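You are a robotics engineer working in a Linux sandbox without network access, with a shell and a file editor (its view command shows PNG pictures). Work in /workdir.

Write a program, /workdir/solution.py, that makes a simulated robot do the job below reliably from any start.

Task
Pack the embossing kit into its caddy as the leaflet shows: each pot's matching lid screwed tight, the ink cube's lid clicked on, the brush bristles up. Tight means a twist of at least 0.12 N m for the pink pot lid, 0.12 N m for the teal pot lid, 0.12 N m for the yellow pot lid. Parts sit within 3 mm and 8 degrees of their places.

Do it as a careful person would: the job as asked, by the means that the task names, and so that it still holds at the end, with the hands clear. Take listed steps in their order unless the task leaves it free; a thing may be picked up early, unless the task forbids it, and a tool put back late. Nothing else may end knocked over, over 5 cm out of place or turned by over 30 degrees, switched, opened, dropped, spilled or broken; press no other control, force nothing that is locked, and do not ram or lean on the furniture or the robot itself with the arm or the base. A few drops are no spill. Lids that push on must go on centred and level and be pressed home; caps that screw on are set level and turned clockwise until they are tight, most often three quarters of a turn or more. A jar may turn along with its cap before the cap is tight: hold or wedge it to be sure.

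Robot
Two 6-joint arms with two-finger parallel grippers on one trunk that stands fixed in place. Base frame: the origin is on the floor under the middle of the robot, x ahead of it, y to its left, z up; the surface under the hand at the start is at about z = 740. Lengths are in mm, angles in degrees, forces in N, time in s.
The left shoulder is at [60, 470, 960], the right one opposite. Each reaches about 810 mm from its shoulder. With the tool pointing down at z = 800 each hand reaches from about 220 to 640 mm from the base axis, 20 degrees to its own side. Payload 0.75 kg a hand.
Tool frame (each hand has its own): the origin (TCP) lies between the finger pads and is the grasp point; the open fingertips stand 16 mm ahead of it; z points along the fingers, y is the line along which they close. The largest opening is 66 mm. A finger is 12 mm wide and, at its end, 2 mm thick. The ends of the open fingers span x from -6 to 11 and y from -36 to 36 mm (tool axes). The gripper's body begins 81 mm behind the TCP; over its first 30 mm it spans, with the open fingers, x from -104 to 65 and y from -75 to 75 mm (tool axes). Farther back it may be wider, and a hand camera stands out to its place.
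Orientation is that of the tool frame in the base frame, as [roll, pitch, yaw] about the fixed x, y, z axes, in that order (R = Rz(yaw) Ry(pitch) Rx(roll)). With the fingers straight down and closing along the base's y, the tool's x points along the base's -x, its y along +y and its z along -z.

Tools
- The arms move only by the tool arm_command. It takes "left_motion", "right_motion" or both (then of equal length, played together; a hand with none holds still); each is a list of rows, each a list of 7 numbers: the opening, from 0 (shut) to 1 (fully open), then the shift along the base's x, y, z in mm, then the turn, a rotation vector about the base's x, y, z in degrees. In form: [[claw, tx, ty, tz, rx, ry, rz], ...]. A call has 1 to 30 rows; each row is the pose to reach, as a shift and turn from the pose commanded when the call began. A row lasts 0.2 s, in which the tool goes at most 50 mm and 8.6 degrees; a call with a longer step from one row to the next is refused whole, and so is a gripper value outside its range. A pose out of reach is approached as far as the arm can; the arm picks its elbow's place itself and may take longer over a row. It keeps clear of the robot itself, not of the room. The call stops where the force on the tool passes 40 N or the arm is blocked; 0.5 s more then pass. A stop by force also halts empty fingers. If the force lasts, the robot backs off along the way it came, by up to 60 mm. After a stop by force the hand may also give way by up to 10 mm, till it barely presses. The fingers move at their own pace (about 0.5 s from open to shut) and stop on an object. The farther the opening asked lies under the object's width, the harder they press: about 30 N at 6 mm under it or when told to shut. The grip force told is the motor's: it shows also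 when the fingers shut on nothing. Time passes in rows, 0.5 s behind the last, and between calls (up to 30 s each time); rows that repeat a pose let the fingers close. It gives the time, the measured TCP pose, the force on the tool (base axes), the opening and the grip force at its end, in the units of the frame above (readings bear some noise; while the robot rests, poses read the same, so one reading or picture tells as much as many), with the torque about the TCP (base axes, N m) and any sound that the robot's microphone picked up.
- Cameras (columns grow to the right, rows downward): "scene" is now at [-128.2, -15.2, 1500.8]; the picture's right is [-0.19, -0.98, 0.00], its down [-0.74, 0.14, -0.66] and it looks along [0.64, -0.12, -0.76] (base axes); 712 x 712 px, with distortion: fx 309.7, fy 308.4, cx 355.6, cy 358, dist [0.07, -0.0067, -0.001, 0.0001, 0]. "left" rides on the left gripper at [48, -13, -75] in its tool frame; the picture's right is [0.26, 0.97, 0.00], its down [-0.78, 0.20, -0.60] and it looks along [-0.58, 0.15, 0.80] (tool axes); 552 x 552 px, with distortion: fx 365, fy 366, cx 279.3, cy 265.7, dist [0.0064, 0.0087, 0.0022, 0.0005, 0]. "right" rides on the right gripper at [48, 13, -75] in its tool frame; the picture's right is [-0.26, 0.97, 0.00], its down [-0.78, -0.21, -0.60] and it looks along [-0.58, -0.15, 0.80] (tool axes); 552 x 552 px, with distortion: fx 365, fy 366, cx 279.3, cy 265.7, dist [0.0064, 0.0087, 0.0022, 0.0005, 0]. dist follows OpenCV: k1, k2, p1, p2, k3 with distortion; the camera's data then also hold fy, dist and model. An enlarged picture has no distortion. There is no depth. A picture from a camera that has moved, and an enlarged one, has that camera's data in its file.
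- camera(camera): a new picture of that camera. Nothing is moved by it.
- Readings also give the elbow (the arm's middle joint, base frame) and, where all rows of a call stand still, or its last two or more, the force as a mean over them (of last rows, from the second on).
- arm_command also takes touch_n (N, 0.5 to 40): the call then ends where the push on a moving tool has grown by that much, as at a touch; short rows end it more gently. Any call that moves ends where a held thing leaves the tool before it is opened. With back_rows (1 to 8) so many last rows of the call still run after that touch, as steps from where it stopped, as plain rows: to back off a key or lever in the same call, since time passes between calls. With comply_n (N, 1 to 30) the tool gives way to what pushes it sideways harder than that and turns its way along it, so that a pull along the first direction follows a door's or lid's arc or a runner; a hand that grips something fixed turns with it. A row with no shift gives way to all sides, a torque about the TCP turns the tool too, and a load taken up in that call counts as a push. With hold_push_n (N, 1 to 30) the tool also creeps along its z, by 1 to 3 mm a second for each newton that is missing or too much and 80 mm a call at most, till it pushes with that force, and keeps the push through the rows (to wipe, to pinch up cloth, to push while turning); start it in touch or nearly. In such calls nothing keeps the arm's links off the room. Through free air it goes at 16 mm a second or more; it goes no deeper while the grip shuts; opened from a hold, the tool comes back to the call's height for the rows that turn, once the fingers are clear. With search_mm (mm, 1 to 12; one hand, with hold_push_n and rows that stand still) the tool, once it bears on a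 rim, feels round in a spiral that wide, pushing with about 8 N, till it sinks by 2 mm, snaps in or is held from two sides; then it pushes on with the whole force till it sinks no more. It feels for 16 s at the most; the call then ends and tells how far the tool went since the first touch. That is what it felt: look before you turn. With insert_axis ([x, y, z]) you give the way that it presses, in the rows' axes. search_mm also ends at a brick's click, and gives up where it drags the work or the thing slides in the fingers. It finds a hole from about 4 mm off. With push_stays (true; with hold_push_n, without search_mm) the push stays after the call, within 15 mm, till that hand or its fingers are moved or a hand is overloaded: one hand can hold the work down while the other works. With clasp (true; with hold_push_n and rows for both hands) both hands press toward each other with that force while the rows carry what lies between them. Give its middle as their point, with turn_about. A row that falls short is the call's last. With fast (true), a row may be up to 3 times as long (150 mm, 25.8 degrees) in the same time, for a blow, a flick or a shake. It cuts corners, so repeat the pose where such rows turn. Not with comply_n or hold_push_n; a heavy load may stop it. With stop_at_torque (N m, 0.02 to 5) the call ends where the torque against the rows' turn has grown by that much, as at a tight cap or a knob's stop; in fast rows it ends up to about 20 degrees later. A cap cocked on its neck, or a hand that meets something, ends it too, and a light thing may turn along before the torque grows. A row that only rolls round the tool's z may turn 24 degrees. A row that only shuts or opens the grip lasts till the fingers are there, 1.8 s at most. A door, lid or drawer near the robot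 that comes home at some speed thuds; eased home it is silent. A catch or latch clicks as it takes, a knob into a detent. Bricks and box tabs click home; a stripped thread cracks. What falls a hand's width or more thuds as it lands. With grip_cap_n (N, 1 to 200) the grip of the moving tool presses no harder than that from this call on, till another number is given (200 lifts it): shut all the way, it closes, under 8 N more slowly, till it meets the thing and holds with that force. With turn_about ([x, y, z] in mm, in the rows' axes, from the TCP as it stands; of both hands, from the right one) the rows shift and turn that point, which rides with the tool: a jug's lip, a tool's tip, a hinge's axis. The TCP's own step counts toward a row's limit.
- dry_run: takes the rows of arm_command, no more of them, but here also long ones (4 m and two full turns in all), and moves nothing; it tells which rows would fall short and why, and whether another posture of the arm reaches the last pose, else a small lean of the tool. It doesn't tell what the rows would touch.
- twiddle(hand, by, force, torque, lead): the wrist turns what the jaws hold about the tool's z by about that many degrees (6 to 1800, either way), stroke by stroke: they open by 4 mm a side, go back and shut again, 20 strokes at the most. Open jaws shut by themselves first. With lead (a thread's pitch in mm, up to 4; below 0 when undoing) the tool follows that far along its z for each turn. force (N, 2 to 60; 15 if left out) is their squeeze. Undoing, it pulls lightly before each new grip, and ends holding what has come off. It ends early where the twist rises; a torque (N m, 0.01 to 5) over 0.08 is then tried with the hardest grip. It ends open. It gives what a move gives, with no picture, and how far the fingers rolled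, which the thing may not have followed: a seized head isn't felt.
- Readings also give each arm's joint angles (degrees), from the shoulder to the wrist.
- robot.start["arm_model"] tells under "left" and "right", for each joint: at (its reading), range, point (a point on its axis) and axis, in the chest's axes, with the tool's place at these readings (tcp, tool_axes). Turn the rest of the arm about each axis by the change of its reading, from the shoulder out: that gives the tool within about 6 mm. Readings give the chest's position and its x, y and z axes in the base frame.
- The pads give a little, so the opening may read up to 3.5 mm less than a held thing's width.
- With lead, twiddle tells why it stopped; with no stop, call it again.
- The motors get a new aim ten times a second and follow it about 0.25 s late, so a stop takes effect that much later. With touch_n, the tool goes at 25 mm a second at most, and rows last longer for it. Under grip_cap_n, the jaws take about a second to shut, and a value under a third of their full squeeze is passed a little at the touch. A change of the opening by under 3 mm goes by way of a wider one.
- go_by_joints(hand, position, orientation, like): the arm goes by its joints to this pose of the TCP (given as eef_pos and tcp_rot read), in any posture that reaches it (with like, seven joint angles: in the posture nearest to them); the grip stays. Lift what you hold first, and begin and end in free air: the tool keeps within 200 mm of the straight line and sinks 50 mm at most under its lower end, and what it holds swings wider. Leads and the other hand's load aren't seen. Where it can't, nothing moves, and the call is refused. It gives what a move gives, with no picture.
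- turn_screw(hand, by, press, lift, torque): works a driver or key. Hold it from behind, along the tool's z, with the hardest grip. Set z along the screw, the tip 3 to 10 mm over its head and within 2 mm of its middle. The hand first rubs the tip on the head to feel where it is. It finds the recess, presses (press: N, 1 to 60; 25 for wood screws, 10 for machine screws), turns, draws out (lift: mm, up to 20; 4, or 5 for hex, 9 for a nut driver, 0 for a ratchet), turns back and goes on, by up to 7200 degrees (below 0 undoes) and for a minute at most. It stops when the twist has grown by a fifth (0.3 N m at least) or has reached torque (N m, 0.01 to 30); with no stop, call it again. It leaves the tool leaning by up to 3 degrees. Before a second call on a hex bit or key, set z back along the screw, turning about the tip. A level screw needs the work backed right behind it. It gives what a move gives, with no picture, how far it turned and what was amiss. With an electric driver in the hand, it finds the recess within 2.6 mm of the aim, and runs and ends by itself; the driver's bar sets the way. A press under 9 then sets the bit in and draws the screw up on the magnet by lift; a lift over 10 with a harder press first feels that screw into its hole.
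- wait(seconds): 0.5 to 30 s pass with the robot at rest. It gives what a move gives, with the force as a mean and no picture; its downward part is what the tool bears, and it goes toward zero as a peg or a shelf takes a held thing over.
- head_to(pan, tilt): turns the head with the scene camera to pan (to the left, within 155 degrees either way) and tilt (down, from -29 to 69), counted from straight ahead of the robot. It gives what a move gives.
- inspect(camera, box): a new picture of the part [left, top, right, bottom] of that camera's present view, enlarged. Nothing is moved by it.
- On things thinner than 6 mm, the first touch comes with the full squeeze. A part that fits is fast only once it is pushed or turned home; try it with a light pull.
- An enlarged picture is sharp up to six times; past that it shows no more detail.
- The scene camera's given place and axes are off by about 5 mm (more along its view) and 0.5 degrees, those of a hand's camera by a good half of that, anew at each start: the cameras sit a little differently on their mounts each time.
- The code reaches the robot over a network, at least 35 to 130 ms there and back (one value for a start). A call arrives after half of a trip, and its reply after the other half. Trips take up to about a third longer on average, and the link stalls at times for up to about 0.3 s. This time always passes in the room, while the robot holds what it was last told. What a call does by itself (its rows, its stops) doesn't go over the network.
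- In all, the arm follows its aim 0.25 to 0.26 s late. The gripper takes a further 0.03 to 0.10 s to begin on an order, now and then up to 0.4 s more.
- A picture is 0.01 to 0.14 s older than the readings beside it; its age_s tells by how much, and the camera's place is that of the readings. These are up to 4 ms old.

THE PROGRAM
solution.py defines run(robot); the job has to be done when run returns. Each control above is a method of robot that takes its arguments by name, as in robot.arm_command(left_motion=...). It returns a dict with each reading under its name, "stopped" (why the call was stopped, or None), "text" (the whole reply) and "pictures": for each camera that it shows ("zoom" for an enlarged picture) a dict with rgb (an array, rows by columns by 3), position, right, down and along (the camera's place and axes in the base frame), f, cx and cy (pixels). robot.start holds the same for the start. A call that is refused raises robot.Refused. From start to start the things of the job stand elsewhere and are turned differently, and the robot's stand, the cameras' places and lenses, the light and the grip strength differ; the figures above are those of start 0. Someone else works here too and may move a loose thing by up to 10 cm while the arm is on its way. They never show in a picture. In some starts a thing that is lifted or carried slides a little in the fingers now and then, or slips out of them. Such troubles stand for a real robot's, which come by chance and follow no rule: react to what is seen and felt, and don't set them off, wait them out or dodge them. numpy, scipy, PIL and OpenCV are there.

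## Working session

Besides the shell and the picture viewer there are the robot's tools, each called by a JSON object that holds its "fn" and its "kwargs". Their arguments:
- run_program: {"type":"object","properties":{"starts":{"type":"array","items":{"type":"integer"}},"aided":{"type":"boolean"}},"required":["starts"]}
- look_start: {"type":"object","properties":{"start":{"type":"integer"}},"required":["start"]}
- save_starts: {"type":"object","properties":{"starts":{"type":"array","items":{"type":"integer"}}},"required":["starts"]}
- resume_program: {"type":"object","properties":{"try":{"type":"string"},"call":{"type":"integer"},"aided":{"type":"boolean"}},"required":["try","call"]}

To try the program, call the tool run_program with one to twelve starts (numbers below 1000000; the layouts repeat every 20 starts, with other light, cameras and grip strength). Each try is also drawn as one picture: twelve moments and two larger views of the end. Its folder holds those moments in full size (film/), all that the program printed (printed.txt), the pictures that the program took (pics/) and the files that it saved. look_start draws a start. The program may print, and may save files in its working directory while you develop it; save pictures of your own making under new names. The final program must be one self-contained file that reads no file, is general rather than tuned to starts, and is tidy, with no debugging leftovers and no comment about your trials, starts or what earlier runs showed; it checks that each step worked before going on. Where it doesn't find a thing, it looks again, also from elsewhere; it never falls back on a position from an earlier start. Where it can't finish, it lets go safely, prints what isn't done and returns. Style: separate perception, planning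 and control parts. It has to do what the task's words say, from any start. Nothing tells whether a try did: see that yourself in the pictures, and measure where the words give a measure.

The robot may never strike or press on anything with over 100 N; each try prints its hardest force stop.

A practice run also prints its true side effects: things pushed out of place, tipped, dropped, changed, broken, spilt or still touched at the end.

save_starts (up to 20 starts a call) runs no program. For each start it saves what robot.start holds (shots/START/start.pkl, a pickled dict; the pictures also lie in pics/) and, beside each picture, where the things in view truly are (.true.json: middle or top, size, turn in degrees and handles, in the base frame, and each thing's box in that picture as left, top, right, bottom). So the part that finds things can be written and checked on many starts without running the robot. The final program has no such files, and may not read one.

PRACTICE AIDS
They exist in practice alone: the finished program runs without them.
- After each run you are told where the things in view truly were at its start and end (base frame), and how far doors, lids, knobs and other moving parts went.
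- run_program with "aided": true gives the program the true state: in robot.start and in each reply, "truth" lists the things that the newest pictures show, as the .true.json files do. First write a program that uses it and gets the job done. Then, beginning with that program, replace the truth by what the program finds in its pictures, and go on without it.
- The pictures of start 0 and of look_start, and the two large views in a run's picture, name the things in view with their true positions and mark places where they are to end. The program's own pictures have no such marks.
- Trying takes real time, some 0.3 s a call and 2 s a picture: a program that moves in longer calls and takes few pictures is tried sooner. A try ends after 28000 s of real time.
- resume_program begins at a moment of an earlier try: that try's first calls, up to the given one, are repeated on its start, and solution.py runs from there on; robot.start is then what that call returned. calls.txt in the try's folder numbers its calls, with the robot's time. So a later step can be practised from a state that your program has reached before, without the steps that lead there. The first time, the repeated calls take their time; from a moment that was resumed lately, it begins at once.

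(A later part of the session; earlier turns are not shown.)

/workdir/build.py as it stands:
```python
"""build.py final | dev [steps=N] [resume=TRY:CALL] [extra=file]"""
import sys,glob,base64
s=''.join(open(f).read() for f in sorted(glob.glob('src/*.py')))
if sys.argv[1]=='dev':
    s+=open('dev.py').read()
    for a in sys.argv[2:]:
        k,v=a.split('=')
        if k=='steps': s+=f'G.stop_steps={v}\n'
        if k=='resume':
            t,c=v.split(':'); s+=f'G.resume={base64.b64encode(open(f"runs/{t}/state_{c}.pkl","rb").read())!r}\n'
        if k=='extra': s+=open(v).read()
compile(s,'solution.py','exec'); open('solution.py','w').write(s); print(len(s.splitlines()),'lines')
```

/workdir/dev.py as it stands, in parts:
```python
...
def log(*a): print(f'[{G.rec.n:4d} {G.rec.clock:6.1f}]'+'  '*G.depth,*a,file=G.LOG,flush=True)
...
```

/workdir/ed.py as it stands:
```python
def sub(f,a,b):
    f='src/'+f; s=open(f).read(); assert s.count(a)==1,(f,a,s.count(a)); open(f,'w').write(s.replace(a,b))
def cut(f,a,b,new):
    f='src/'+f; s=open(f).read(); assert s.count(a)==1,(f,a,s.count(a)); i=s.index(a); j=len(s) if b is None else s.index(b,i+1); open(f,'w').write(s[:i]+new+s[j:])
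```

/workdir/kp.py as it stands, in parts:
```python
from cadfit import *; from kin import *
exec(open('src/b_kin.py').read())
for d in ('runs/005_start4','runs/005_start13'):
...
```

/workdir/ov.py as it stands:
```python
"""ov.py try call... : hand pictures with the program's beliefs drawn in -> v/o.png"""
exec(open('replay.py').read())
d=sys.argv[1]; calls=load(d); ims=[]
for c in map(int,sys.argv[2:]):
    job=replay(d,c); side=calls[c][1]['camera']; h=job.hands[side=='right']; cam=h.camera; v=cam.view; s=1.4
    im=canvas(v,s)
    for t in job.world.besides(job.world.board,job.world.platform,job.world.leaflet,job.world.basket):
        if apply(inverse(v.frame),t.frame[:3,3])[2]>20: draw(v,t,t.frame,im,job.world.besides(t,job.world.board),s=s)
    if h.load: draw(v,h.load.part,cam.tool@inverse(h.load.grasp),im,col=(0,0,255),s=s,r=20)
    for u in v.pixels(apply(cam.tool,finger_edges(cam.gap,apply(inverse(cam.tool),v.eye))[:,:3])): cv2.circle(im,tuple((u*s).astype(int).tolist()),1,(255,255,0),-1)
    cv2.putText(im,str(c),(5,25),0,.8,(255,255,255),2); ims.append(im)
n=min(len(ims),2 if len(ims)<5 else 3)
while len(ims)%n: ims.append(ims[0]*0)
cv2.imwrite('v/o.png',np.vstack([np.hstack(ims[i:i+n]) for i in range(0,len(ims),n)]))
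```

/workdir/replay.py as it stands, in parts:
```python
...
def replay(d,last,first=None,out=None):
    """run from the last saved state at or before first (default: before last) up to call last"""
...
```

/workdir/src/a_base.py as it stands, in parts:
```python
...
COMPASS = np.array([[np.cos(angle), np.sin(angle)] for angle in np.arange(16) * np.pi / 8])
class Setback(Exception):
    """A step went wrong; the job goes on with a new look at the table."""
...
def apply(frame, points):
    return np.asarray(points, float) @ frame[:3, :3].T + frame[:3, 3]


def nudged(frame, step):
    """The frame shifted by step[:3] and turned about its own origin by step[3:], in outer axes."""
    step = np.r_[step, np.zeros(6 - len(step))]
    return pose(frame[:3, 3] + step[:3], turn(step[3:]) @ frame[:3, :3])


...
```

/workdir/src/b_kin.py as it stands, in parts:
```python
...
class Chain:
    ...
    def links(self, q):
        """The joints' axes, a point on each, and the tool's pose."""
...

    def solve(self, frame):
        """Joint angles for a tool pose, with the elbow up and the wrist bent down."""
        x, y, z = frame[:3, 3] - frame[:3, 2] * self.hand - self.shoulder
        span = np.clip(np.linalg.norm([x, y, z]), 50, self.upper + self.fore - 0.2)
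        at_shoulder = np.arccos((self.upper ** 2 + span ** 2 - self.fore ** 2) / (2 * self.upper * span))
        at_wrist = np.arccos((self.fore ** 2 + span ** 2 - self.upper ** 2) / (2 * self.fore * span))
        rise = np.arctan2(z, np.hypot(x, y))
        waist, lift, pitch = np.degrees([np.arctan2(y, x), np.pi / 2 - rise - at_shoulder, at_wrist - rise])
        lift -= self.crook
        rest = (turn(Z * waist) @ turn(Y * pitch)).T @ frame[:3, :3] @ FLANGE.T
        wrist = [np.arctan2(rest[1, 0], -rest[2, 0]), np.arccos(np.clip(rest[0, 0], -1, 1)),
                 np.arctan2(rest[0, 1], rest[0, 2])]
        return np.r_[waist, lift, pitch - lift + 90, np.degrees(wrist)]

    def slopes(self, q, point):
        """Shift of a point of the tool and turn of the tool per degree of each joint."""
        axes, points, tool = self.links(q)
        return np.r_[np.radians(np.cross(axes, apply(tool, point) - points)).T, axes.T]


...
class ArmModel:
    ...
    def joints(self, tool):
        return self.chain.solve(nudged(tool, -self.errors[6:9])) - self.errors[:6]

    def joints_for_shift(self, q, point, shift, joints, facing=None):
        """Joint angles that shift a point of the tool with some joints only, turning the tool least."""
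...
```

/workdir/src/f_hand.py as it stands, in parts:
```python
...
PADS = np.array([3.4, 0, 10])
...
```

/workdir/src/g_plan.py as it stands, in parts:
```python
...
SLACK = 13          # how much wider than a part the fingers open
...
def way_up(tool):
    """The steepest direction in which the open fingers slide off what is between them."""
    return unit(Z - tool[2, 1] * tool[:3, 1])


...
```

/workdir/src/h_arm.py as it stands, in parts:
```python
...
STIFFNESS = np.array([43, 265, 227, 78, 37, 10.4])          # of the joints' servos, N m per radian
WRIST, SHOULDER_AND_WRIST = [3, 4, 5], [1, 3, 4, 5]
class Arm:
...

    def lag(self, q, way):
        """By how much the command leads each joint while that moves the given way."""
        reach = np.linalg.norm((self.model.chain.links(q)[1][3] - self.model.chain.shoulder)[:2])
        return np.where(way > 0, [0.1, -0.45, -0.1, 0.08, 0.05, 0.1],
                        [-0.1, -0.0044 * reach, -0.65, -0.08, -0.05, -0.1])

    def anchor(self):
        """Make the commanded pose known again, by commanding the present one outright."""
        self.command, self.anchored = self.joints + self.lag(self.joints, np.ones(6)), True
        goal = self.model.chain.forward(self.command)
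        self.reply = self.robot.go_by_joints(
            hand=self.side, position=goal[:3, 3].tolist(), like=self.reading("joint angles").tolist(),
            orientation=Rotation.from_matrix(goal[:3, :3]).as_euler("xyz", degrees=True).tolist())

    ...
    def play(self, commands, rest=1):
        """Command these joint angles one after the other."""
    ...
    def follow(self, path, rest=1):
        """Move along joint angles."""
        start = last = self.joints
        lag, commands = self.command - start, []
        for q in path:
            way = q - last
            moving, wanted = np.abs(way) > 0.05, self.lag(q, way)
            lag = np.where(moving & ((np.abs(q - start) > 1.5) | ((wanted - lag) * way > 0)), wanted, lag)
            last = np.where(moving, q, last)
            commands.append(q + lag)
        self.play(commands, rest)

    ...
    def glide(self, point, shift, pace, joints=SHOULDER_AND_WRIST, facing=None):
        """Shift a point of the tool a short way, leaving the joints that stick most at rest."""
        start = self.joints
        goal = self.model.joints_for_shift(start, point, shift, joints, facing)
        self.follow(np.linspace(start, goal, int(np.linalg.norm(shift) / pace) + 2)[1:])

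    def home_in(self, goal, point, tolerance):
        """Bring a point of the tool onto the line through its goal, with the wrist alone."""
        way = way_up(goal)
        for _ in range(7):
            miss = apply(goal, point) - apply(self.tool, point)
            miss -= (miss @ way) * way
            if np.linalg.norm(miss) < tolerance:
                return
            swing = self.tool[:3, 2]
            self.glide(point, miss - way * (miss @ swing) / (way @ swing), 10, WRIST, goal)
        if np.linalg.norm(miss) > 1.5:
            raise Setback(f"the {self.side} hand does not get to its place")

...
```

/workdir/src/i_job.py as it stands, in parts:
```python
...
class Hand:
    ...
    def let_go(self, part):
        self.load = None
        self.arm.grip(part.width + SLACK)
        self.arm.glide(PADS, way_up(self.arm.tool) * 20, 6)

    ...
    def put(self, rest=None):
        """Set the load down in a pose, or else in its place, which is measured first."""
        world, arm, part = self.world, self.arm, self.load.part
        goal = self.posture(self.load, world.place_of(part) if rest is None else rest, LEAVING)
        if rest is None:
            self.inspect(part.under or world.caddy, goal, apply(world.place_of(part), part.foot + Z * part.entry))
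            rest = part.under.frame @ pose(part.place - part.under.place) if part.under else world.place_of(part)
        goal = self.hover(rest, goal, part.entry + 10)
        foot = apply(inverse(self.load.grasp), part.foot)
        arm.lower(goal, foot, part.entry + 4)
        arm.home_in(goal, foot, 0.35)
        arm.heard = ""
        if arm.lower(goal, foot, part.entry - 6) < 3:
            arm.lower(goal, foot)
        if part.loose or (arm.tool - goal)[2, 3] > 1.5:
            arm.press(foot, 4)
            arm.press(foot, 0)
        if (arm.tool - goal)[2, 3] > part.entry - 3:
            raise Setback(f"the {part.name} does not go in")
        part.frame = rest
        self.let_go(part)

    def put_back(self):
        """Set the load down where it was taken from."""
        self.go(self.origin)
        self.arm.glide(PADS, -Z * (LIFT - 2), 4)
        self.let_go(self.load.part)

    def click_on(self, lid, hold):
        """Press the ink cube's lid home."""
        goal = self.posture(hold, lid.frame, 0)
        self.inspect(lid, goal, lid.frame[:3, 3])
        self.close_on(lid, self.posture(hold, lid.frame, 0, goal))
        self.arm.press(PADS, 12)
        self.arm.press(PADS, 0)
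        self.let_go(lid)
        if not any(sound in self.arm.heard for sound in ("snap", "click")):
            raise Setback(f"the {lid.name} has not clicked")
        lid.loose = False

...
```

View /workdir/v/o.png

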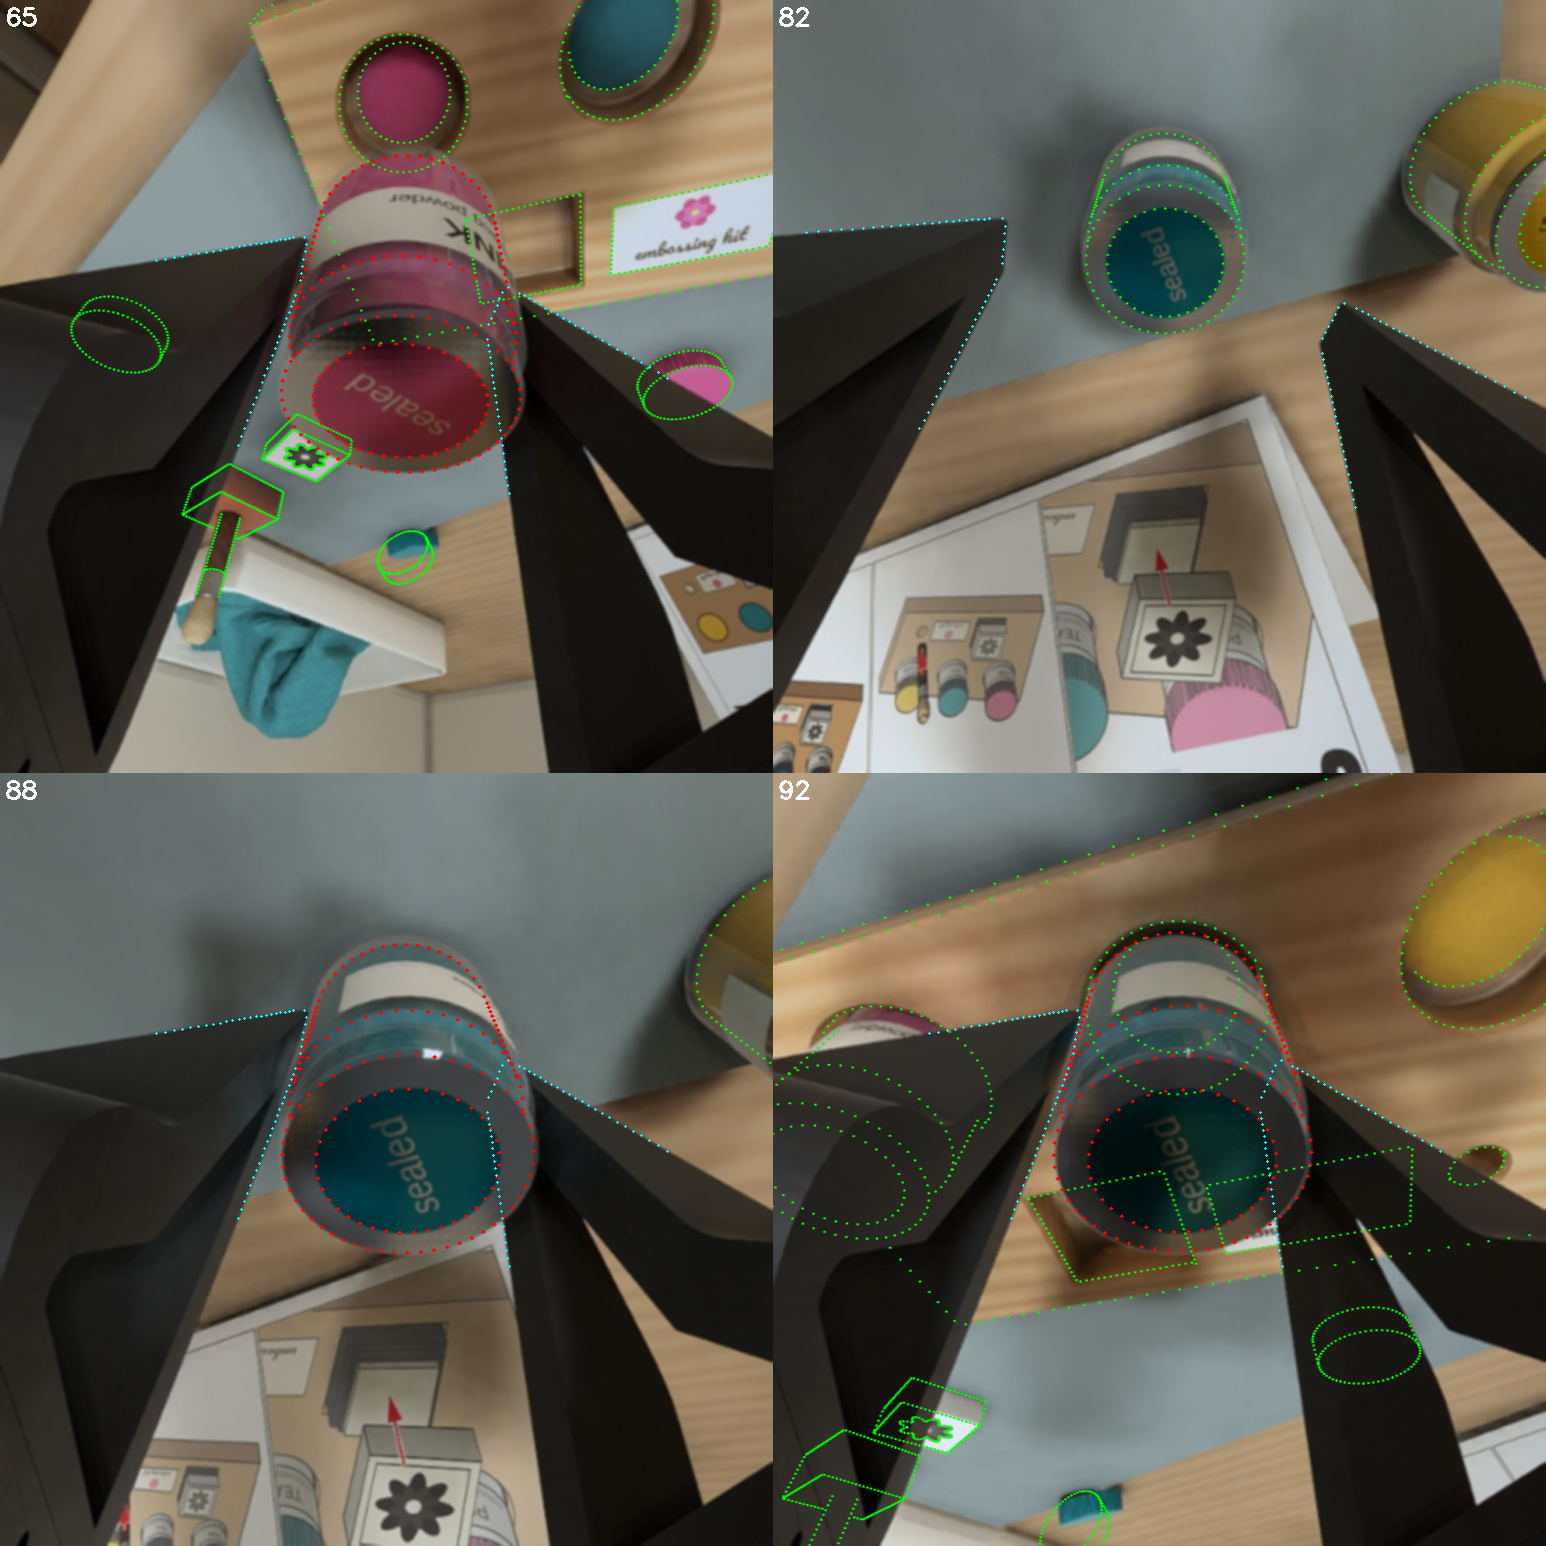

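```bash
cd /workdir
python - <<'EOF'
from ed import *
sub('b_kin.py','''    def solve(self, frame):
        """Joint angles for a tool pose, with the elbow up and the wrist bent down."""''','''    def solve(self, frame, reserve=0.2):
        """Joint angles for a tool pose, with the elbow up, the wrist bent down and some reach in reserve."""''')
sub('b_kin.py','self.upper + self.fore - 0.2)','self.upper + self.fore - reserve)')
sub('b_kin.py','self.chain.solve(nudged(tool, -self.errors[6:9])) -','self.chain.solve(nudged(tool, -self.errors[6:9]), 4) -')
cut('h_arm.py','    def lag(','    def anchor(','''    def lag(self, q, way):
        """By how much the command leads each joint while that moves the given way, or rests."""
        reach = np.linalg.norm((self.model.chain.links(q)[1][3] - self.model.chain.shoulder)[:2])
        up = np.array([0.1, -0.45, -0.1, 0.08, 0.05, 0.1])
        down = np.array([-0.1, -0.0044 * reach, -0.65, -0.08, -0.05, -0.1])
        return (up + down + np.sign(way) * (up - down)) / 2

    def yielding(self, q, point):
        """By how much the command leads each joint per newton with which a point of the tool presses down."""
        return np.degrees(-np.degrees(self.model.chain.slopes(q, point)[2]) / 1000 / STIFFNESS)

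''')
sub('h_arm.py','''        lag, commands = self.command - start, []
''','''        resting = np.abs(path - start).max(0) < 0.01
        lag, commands = np.where(resting, self.lag(start, 0), self.command - start), []
''')
sub('h_arm.py','self.lag(self.joints, np.ones(6))','self.lag(self.joints, 0)')
cut('h_arm.py','    def home_in(',None,'''    def miss(self, goal, point):
        """How far a point of the tool is beside the line through its goal, and how far above that goal."""
        miss = apply(self.tool, point) - apply(goal, point)
        height = miss @ way_up(goal)
        return miss - height * way_up(goal), height

    def home_in(self, goal, point, tolerance):
        """Bring a point of the tool onto the line through its goal, with the wrist alone."""
        way, swing = way_up(goal), goal[:3, 2]
        for tolerance in np.geomspace(tolerance, 2, 8):
            aside = self.miss(goal, point)[0]
            if np.linalg.norm(aside) < tolerance:
                return
            self.glide(point, way * (aside @ swing) / (way @ swing) - aside, 10, WRIST, goal)
        raise Setback(f"the {self.side} hand does not get to its place")

    def lower(self, goal, point, height=0.0):
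        """Let a point of the tool gently down to some height above its goal; tells at which height it ends."""
        softness = -self.model.chain.slopes(self.joints, point)[2] @ self.yielding(self.joints, point)
        (aside, now), stalls = self.miss(goal, point), 0
        while now > height + 0.7 and stalls < 2:
            step, before = min(np.clip(3.5 * softness, 2.5, 5), now - height), now
            self.glide(point, -aside - step * way_up(goal), 4, facing=goal)
            aside, now = self.miss(goal, point)
            stalls = stalls + 1 if before - now < 0.2 * step + 0.2 else 0
        return now

    def grip(self, opening):
        self.opening = opening
        self.play([self.command], rest=4)

    def press(self, point, force, path=()):
        """Press down with a point of the tool by leading the soft joints, perhaps along joint angles."""
        path = [self.joints, *path]
        commands = [q + self.lag(q, path[-1] - path[0] + 1.5) + force * self.yielding(q, point) for q in path]
        self.play([(self.command + commands[0]) / 2, *commands], rest=2)

    def relax(self):
        """Stop pressing, and stay."""
        self.follow([self.joints])

    def rub(self, goal, point, radius):
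        """Lead a point of the tool round its goal while pressing lightly, so that a load finds its way in."""
        start, aside = self.joints, self.miss(goal, point)[0]
        shifts = [np.r_[radius * bearing, 0] - aside for bearing in (*COMPASS, COMPASS[0], np.zeros(2))]
        self.press(point, 3, [self.model.joints_for_shift(start, point, shift, WRIST, goal) for shift in shifts])
''')
cut('i_job.py','        arm.lower(goal, foot, part.entry + 4)','    def put_back','''        arm.lower(goal, foot, part.entry + 5)
        arm.home_in(goal, foot, 0.4)
        arm.heard = ""
        for radius in (2, 3.5, 5, None):
            if arm.lower(goal, foot) < min(part.entry - 3, 5):
                break
            if radius is None:
                raise Setback(f"the {part.name} does not go in")
            arm.rub(goal, foot, radius)
        if part.loose:
            arm.press(foot, 4)
        part.frame = rest
        self.let_go(part)

''')
sub('i_job.py','''        self.load = None
        self.arm.grip(part.width + SLACK)''','''        self.load = None
        self.arm.relax()
        self.arm.grip(part.width + SLACK)''')
sub('i_job.py','''        self.arm.press(PADS, 12)
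        self.arm.press(PADS, 0)
''','''        self.arm.press(PADS, 12)
''')
sub('i_job.py','''            self.arm.press(PADS, 0)
            self.let_go(lid)''','''            self.let_go(lid)''')
sub('i_job.py','arm.press(PADS, 0)','arm.relax()')
EOF
python build.py dev steps=20
```

```text
1808 lines
```

{"fn": "run_program", "kwargs": {"starts": [13], "aided": true}}

```text
start 13: the program ran to its end; ended at 1270 s after 647 calls; force stops 0; side effects: none; picture: runs/019_start13/film.png
truly, at the start (base frame, mm): kit caddy middle [392.0, -27.0, 760.0], turned 63.0 degrees; pink powder pot middle [340.0, 238.0, 773.0], turned 127.0 degrees; teal powder pot middle [540.0, 236.0, 773.0], turned -179.0 degrees; yellow powder pot middle [556.0, 323.0, 773.0], turned 79.0 degrees; mini ink cube middle [329.0, 176.0, 763.0], turned 87.0 degrees; dusting brush middle [455.0, -347.0, 803.0], turned 90.0 degrees; pink pot lid middle [540.0, -58.0, 755.0], turned 98.0 degrees; teal pot lid middle [599.0, -298.0, 753.0], turned 22.0 degrees; yellow pot lid middle [322.0, -259.0, 755.0], turned 35.0 degrees; ink cube lid middle [450.0, -261.0, 755.0], turned -169.0 degrees; embossing kit project board middle [438.0, -32.0, 744.0], turned -90.0 degrees; brush stand middle [455.0, -347.0, 760.0], turned -90.0 degrees
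truly, at the end (base frame, mm): kit caddy middle [380.0, -21.0, 760.0], turned 62.0 degrees; pink powder pot middle [320.0, -68.0, 780.0], turned -113.0 degrees; teal powder pot middle [353.0, -6.0, 780.0], turned -116.0 degrees; yellow powder pot middle [387.0, 56.0, 780.0], turned 116.0 degrees; mini ink cube middle [392.0, -68.0, 770.0], turned -28.0 degrees; dusting brush middle [455.0, -346.0, 803.0], turned 90.0 degrees; pink pot lid middle [320.0, -68.0, 801.0], turned 71.0 degrees; teal pot lid middle [353.0, -6.0, 801.0], turned -161.0 degrees; yellow pot lid middle [387.0, 56.0, 801.0], turned 116.0 degrees; ink cube lid middle [450.0, -260.0, 755.0], turned -169.0 degrees; brush stand middle [455.0, -346.0, 760.0], turned -90.0 degrees; embossing kit project board middle [438.0, -31.0, 744.0], turned -90.0 degrees; shirt basket middle [650.0, -525.0, 765.0], turned -180.0 degrees; teal t-shirt middle [659.0, -528.0, 776.0], its own corners (two of the hem, then the upper outer ends) [[655.0, -449.0, 745.0], [663.0, -521.0, 745.0], [561.0, -577.0, 745.0], [736.0, -473.0, 745.0]], the middle of its top edge [636.0, -612.0, 749.0], 20% lying open; embossing kit leaflet middle [757.0, 59.0, 873.0], turned -80.0 degrees
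Setback: the pink pot is not where it was
Setback: stopped in row 12 (left hand): the held thing left the tool; the commanded pose is now the measured one
Setback: the hand has no room at the teal lid
Setback: the yellow lid is askew
Setback: the yellow lid is askew
Setback: the yellow lid is askew
Setback: the hand has no room at the ink cube lid
Not done: ink cube lid, brush.
calls 647 clock 1270.3 cpu 58
```

```bash
cd /workdir; cat > lg.sh <<'EOF'
#!/bin/bash
# lg.sh try from to [extra exclude pattern]
awk -v a=$2 -v b=$3 '/^\[/{n=substr($0,2,4)+0} n>=a&&n<=b' runs/$1/log.txt | grep -v -E "= go |^ {20}|= survey|${4:-XXXX}" | sed -E 's/^\[ *([0-9]+) +[0-9.]+\] */\1 /; s/\(0\.[0-9]s\)//; s/array//g; s/  +/ /g; s/\[ /[/g' | cut -c1-${W:-200}
EOF
chmod +x lg.sh; ./lg.sh 019_start13 54 290 '= press'
```

```text
54 carry pink pot
54 pick left Hold(pink pot,left,pitch -10,cost 0.4)
56 !! measure the pink pot is not where it was
56 STEP
60 carry pink pot
60 pick left Hold(pink pot,left,pitch -10,cost 0.3)
62 = measure pink pot sup 0.88 like 0.65 shown 1.00 doubt 0.01 at [417.9 228.9 773.2] lean 0.0 ERR [0.2 -0.9 0.2] tilt 0 
63 = home_in miss [0.06 -0.79 16.02] 
68 = lower () left -1.2 miss [-1.06 1.03 -1.16] turn [0.7 0.4 0. ] F [-6.4 3.5 4.1] 
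69 = close_on miss [-0. -0.1 -1.4 0.4 -0. 0.1] gap 38.6 force 20.3 true (([417., 227., 773.]), 134.0, 0) 
71 = grasp_on change [-1.4 0. -1.2 -0. -0.2 -0. ] sup [0.88, 0.88, 0.88, 0.32, 0.21] at [417.9 229.3 795.7] lean 0.4 ERR [0.5 -0.7 0.7] tilt 1 
71 put left None
73 = grasp_on change [0.6 0. 3.4 0. 0.1 -0. ] sup [0.87, 0.86, 0.87, 0.34, 0.3] at [336.7 -74.7 871.6] lean 0.4 ERR [0. 1.4 1.8] tilt 0 
73 = measure caddy sup 0.94 like 0.56 shown 0.44 doubt 0.00 at [394.3 -25.9 760.6] lean 0.1 yaw 63.5 TRUE (([392., -27., 760.]), 63.0, 0) 
73 hover left <[335.3 -74.7 780.4] lean 0> <[335.9 -75.2 788.8] lean 171> 25
75 = grasp_on change [0.1 -0. -0. 0. 0.1 -0. ] sup [0.87, 0.87, 0.87, 0.36, 0.23] at [334. -73.2 804.2] lean 0.2 ERR [0.8 1.1 0.8] tilt 0 
76 = lower (20,) left 15.6 miss [-0.47 1.98 15.64] turn [0.6 -0. -0.1] F [-2.3 3.7 3. ] 
78 = home_in miss [0.31 0.36 15.77] 
83 = lower () left 1.0 miss [0.08 -0.45 0.98] turn [0.2 -0.2 0.4] F [1.1 -1.9 6.2] 
86 = let_go true (([333., -76., 780.]), 151.0, 0) in caddy [-70.44 30.32 20. ] 
86 STEP
92 carry teal pot
92 pick left Hold(teal pot,left,pitch 0,cost 0.1)
94 = measure teal pot sup 0.78 like 0.23 shown 1.00 doubt 0.00 at [542. 237.2 773.1] lean 0.0 ERR [-0.4 -0.8 0.1] tilt 0 
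95 = home_in miss [-0.14 -0.74 14.62] 
98 = lower () left -0.8 miss [-0.79 0.68 -0.8 ] turn [0.8 0.5 0. ] F [-9.8 5.3 3.5] 
99 = close_on miss [-0.3 0.3 -1. 0.7 0.4 0. ] gap 38.7 force 20.7 true (([541., 236., 773.]), -179.0, 0) 
101 = grasp_on change [-0.3 0.1 -0.8 0.2 0.1 -0. ] sup [0.8, 0.8, 0.8, 0.32, 0.29] at [542.3 238. 794. ] lean 0.4 ERR [-0.8 -0.3 1. ] tilt 0 
101 put left None
102 >> ['stopped in row 12 (left hand): the held thing left the tool; the commanded pose is now the measured one']
102 !! go stopped in row 12 (left hand): the held thing left the tool; the commanded pose is now the measured one
102 STEP
109 carry teal pot
109 pick left Hold(teal pot,left,pitch 0,cost 0.1)
111 = measure teal pot sup 0.78 like 0.06 shown 1.00 doubt 0.00 at [520. 154.5 773.1] lean 0.0 ERR [-0.1 -0.2 0.1] tilt 0 
114 = home_in miss [0.31 -0.16 18.14] 
118 = lower () left -2.8 miss [-2.01 0.99 -2.82] turn [0.8 0.9 0. ] F [-18.1 12.7 2.3] 
119 = close_on miss [-1.3 0.3 -2.9 0.6 0.6 0. ] gap 38.5 force 20.0 true (([519., 153., 773.]), 168.0, 0) 
121 = grasp_on change [-0.9 0. -1.1 -0. -0.1 0. ] sup [0.84, 0.84, 0.84, 0.25, 0.25] at [519.5 154.7 792.4] lean 0.1 ERR [-1.1 -0.2 1.5] tilt 0 
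121 put left None
123 = grasp_on change [-0. 0. 0. -0.1 0.1 0. ] sup [0.91, 0.91, 0.91, 0.23, 0.37] at [374.2 -21.8 871.9] lean 0.2 ERR [-1. -0. 1.] tilt 0 
123 = measure caddy sup 0.92 like 0.40 shown 0.51 doubt 0.00 at [394.8 -26.3 760.3] lean 0.2 yaw 63.3 TRUE (([392., -27., 760.]), 63.0, 0) 
123 hover left <[367.1 -12.3 780.3] lean 0> <[367.6 -13. 787.2] lean 179> 25
125 = grasp_on change [1.5 -0.1 -0.9 0.1 1.9 -0. ] sup [0.91, 0.91, 0.5, 0.24, 0.3] at [364.3 -10.1 802.8] lean 2.7 ERR [0.6 1.9 1.6] tilt 1 
125 = lower (20,) left 20.5 miss [-3.19 2.54 20.45] turn [2.1 1.6 -0.1] F [16.2 -24.3 -3.5] 
126 = home_in miss [-0.34 -0.32 20.61] 
132 = lower () left 1.0 miss [0.26 -0.92 1. ] turn [1.7 0.8 -0.1] F [-5.2 8.7 7.3] 
135 = let_go true (([363., -17., 780.]), 151.0, 0) in caddy [1.11 30.87 20. ] 
135 STEP
141 carry yellow pot
141 pick left Hold(yellow pot,left,pitch 0,cost 0.0)
143 = measure yellow pot sup 0.88 like 0.57 shown 1.00 doubt 0.00 at [558.2 323.9 773.1] lean 0.0 ERR [-0.9 -5.2 -0.1] tilt 0 
145 = home_in miss [0.14 -0.34 13.59] 
149 = lower () left -1.8 miss [-1.26 0.4 -1.77] turn [0.1 0.9 -0. ] F [-16.5 5.1 2.8] 
150 = close_on miss [0.4 0.6 -1.9 0.1 0.4 -0. ] gap 38.6 force 19.6 true (([558., 323., 773.]), 79.0, 0) 
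152 = grasp_on change [-0.9 0.1 -1.3 -0.1 -0.1 -0. ] sup [0.93, 0.93, 0.41, 0.2, 0.25] at [557.8 325. 793.5] lean 0.2 ERR [-1.4 -3.9 1.3] tilt 0 
152 put left None
154 = grasp_on change [0. -0. -0. -0. -0. -0.] sup [0.96, 0.96, 0.96, 0.96, 0.28] at [407.1 33.1 873.3] lean 0.2 ERR [-0.6 -0.4 1.3] tilt 0 
154 = measure caddy sup 0.90 like 0.77 shown 0.30 doubt 0.00 at [392.9 -30.4 759.8] lean 0.0 yaw 63.7 TRUE (([390., -32., 760.]), 63.0, 0) 
154 hover left <[396.1 46.1 779.8] lean 0> <[397.4 43.9 787.3] lean 179> 25
156 = grasp_on change [0. -0. -0. -0. -0. -0.] sup [0.92, 0.92, 0.92, 0.92, 0.32] at [395.3 44.6 806.5] lean 0.4 ERR [-0.7 -0.8 1.6] tilt 1 
157 = lower (20,) left 17.9 miss [-0.37 0.88 17.94] turn [0.7 -0.2 -0.1] F [-3.8 4. 2.4] 
159 = home_in miss [0.08 -0.38 17.75] 
165 = lower () left 0.8 miss [0.45 0.11 0.83] turn [0.6 -0.3 0.2] F [-0.7 1.5 7.8] 
168 = let_go true (([394., 45., 780.]), 38.0, 0) in caddy [70.42 31.39 20. ] 
168 STEP
174 carry pink lid
174 pick right Hold(pink lid,right,pitch -20,cost 0.9)
177 = measure pink lid sup 0.97 like 0.98 shown 1.00 doubt 0.00 at [542.8 -56.4 755.1] lean 0.0 ERR [-1.8 -0.4 0.3] tilt 0 
179 = home_in miss [0.16 0.31 14.86] 
182 = lower () left 0.1 miss [-0.35 0.03 0.09] turn [-0.5 0.1 -0.1] F [-18.2 -15.6 4.7] 
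183 = close_on miss [-0.9 1.1 -0.2 -0.6 0.4 0. ] gap 41.6 force 20.1 true (([539., -57., 756.]), 97.0, 0) 
185 = grasp_on change [-0.2 -0.3 -0.4 -0.2 -1. 0.1] sup [0.91, 0.91, 0.91, 0.46, 0.23] at [540.7 -57.2 771.6] lean 0.2 ERR [-1.6 -0.2 -0.2] tilt 1 
185 put right None
187 = grasp_on change [-0.3 0.1 0.7 0.1 1. -0. ] sup [0.91, 0.41, 0.91, 0.34, 0.91] at [320.3 -78.9 899.6] lean 1.7 ERR [1.2 -0.3 -0.1] tilt 2 
187 = measure pink pot sup 0.87 like 0.74 shown 0.83 doubt 0.00 at [334.2 -78.9 780.3] lean 1.3 ERR [0.4 0.6 0.5] tilt 0 
187 hover right <[334.5 -79.3 801.3] lean 1> <[334.2 -79.6 812.3] lean 162> 19
189 = grasp_on change [0.2 -0. 0.3 -0.1 -1.4 0. ] sup [0.84, 0.59, 0.82, 0.52, 0.34] at [334.8 -78.8 821.7] lean 1.3 ERR [0.8 0.1 -0. ] tilt 1 
191 = lower (14,) left 12.7 miss [-0.92 -1.04 12.66] turn [-0.5 -0.9 -0.1] F [-5.8 -10.6 1. ] 
193 = home_in miss [0.37 -0.22 13.34] 
198 = lower () left 3.2 miss [0.51 1.38 3.22] turn [-0.5 -0.8 0. ] F [-7.2 -11.9 13.9] 
202 = let_go true (([330., -79., 805.]), 55.0, 0) in caddy [-70.01 31.67 45. ] 
202 STEP
207 fasten pink lid
207 screw_on right pink lid <[330.6 -78. 813.6] lean 180> 240
210 = measure pink lid sup 0.95 like 0.95 shown 1.00 doubt 0.00 at [332.6 -78.5 804.8] lean 1.6 ERR [-0.2 0.2 0.1] tilt 0 
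213 = home_in miss [0.46 0.06 16.72] 
218 = lower () left -0.9 miss [0.15 -0.85 -0.88] turn [-1. -0.3 0.1] F [-4.8 -8.3 2. ] 
219 = close_on miss [0.1 -0.7 -1.1 -1. -0.3 0.1] gap 41.9 force 19.8 true (([330., -80., 805.]), 55.0, 0) 
220 = twist (60.000, 6) -> 0.087 F [-4.6 -8.1 7.5] M [0.39 -0.13 0.06] gap 41.9 z 814.0 q [56. 36. 85. -3. 61. -62.] lid (([329., -80., 804.]), -5.0, 1) pot (([329., -80., 780.]), 151.0, 1) 
221 = twist (60.000, 6) -> 0.092 F [-1.9 -4.5 9.1] M [-0.13 0.11 0.09] gap 41.9 z 813.8 q [56. 36. 85. -2. 61. -3.] lid (([328., -81., 804.]), -64.0, 2) pot (([328., -81., 780.]), 150.0, 2) 
222 = twist (60.000, 6) -> 0.110 F [0.8 0.1 10.3] M [0.04 0.03 0.11] gap 41.8 z 812.9 q [56. 36. 85. -2. 61. 56.] lid (([329., -80., 803.]), -124.0, 1) pot (([329., -80., 780.]), 148.0, 1) 
223 = twist (60.000, 6) -> 0.079 F [5.9 8.2 9.2] M [-0.23 0.21 0.06] gap 41.5 z 806.9 q [55. 36. 86. -1. 60. 115.] lid (([329., -79., 803.]), -178.0, 0) pot (([329., -79., 780.]), 147.0, 0) 
226 = let_go true (([329., -79., 803.]), -178.0, 0) in caddy [-69.12 32.12 43. ] 
229 = measure pink lid sup 0.94 like 0.95 shown 1.00 doubt 0.00 at [331.7 -78.7 803.2] lean 0.7 ERR [-1.7 0.5 0.5] tilt 0 
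233 = home_in miss [-0.58 -0.86 15.14] 
237 = lower () left 0.5 miss [-0.64 -0.16 0.52] turn [-1.2 -0.7 0.1] F [-5.6 -7.8 3.1] 
238 = close_on miss [0.7 0.6 0.4 -1. -1.1 0. ] gap 41.5 force 19.7 true (([329., -79., 803.]), -178.0, 0) 
239 = twist (60.000, 6) -> 0.071 F [-6.5 -11.4 6.6] M [0.31 -0.07 0.04] gap 41.1 z 813.4 q [57. 37. 84. -3. 62. -62.] lid (([329., -80., 802.]), 123.0, 0) pot (([329., -80., 780.]), 145.0, 0) 
240 = twist (60.000, 6) -> 0.046 F [1.5 -0.4 8.5] M [-0.24 0.12 0.05] gap 41.1 z 813.1 q [56. 37. 84. -2. 62. -4.] lid (([328., -80., 802.]), 63.0, 1) pot (([329., -81., 780.]), 142.0, 1) 
241 = twist (60.000, 10.670) -> 0.090 F [9. 10.3 16.6] M [-0.27 0.18 0.05] gap 41.0 z 811.6 q [55. 36. 85. -1. 61. 55.] lid (([328., -80., 801.]), 5.0, 0) pot (([328., -80., 780.]), 141.0, 0) 
242 = twist (60.000, 10.670) -> 0.096 F [8.3 10.1 15. ] M [-0.11 0.28 0.06] gap 40.9 z 809.5 q [55. 35. 87. -1. 58. 115.] lid (([328., -79., 801.]), -51.0, 0) pot (([328., -79., 780.]), 121.0, 0) 
245 = let_go true (([328., -79., 801.]), -51.0, 0) in caddy [-69.57 33.01 41. ] 
248 = measure pink lid sup 0.96 like 0.94 shown 0.99 doubt 0.00 at [331.2 -78.9 802.1] lean 1.2 ERR [-1.6 -0. 1.4] tilt 0 
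253 = home_in miss [0.55 0.34 17.32] 
258 = lower () left -1.1 miss [-0.4 -0.59 -1.05] turn [-1. 0.2 -0. ] F [-2.9 -5.7 3.9] 
259 = close_on miss [0.1 1.1 -1.4 -0.8 -0.1 -0. ] gap 40.9 force 19.6 true (([329., -79., 801.]), -52.0, 0) 
260 = twist (60.000, 10.780) -> 0.136 F [-1. -3.4 12.6] M [-0.11 -0.13 0.13] gap 40.8 z 810.7 q [56. 36. 85. -3. 61. -62.] lid (([328., -81., 801.]), -111.0, 0) pot (([328., -81., 780.]), 61.0, 0) 
261 = twist (60.000, 10.560) -> 0.126 F [-1.8 -4.2 12.8] M [0.25 -0.15 0.13] gap 40.8 z 810.6 q [56. 37. 85. -2. 60. -4.] lid (([328., -81., 801.]), -170.0, 0) pot (([328., -81., 780.]), 2.0, 0) 
262 = twist (60.000, 10.780) -> 0.157 F [6.7 7.4 16.5] M [-0.31 0.18 0.13] gap 40.8 z 810.1 q [56. 36. 86. -2. 60. 55.] lid (([328., -79., 801.]), 131.0, 0) pot (([328., -79., 780.]), -55.0, 0) 
263 = twist (60.000, 10.725) -> 0.077 F [1.6 1.2 14.9] M [0.35 -0.06 0.07] gap 40.8 z 810.0 q [56. 35. 87. -2. 58. 114.] lid (([328., -79., 801.]), 71.0, 0) pot (([329., -79., 780.]), -113.0, 0) 
266 = let_go true (([328., -79., 801.]), 71.0, 0) in caddy [-69.12 32.12 41. ] 
266 STEP
271 carry teal lid
271 pick right Hold(teal lid,right,pitch -60,cost 2.8)
273 = measure teal lid sup 0.95 like 1.00 shown 1.00 doubt 0.01 at [603.3 -296.2 751.3] lean 19.4 ERR [0.9 -0.9 -0.9] tilt 19 
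276 = home_in miss [-0.22 1.58 16.28] 
280 = lower () left 0.3 miss [-0.16 0.37 0.31] turn [-1.8 0.2 0.1] F [-10.3 -6.1 7.3] 
281 = close_on miss [0.9 0.5 0. -1.7 -0.1 -0.3] gap 42.0 force 20.2 true (([600., -297., 753.]), 22.0, 18) 
283 = grasp_on change [3.4 0. -2.5 -0.2 8.1 0.4] sup [0.44, 0.44, 0.55, 0.21, 0.3] at [598.5 -295.8 768.8] lean 28.7 ERR [-0.4 2.7 -1.4] tilt 19 
283 put right None
283 !! put the hand has no room at the teal lid
283 STEP
283 carry_on right
288 = grasp_on change [1.1 0. -2.2 -0.1 -0.7 0.2] sup [0.56, 0.44, 0.33, 0.22, 0.33] at [596.3 -295.4 770.3] lean 28.0 ERR [-1.1 4.9 0. ] tilt 19 
288 put right <[553.7 -288.9 770.5] lean 90>
288 hover right <[553.7 -288.9 770.5] lean 90> <[549. -280.9 773.8] lean 158> 19
```

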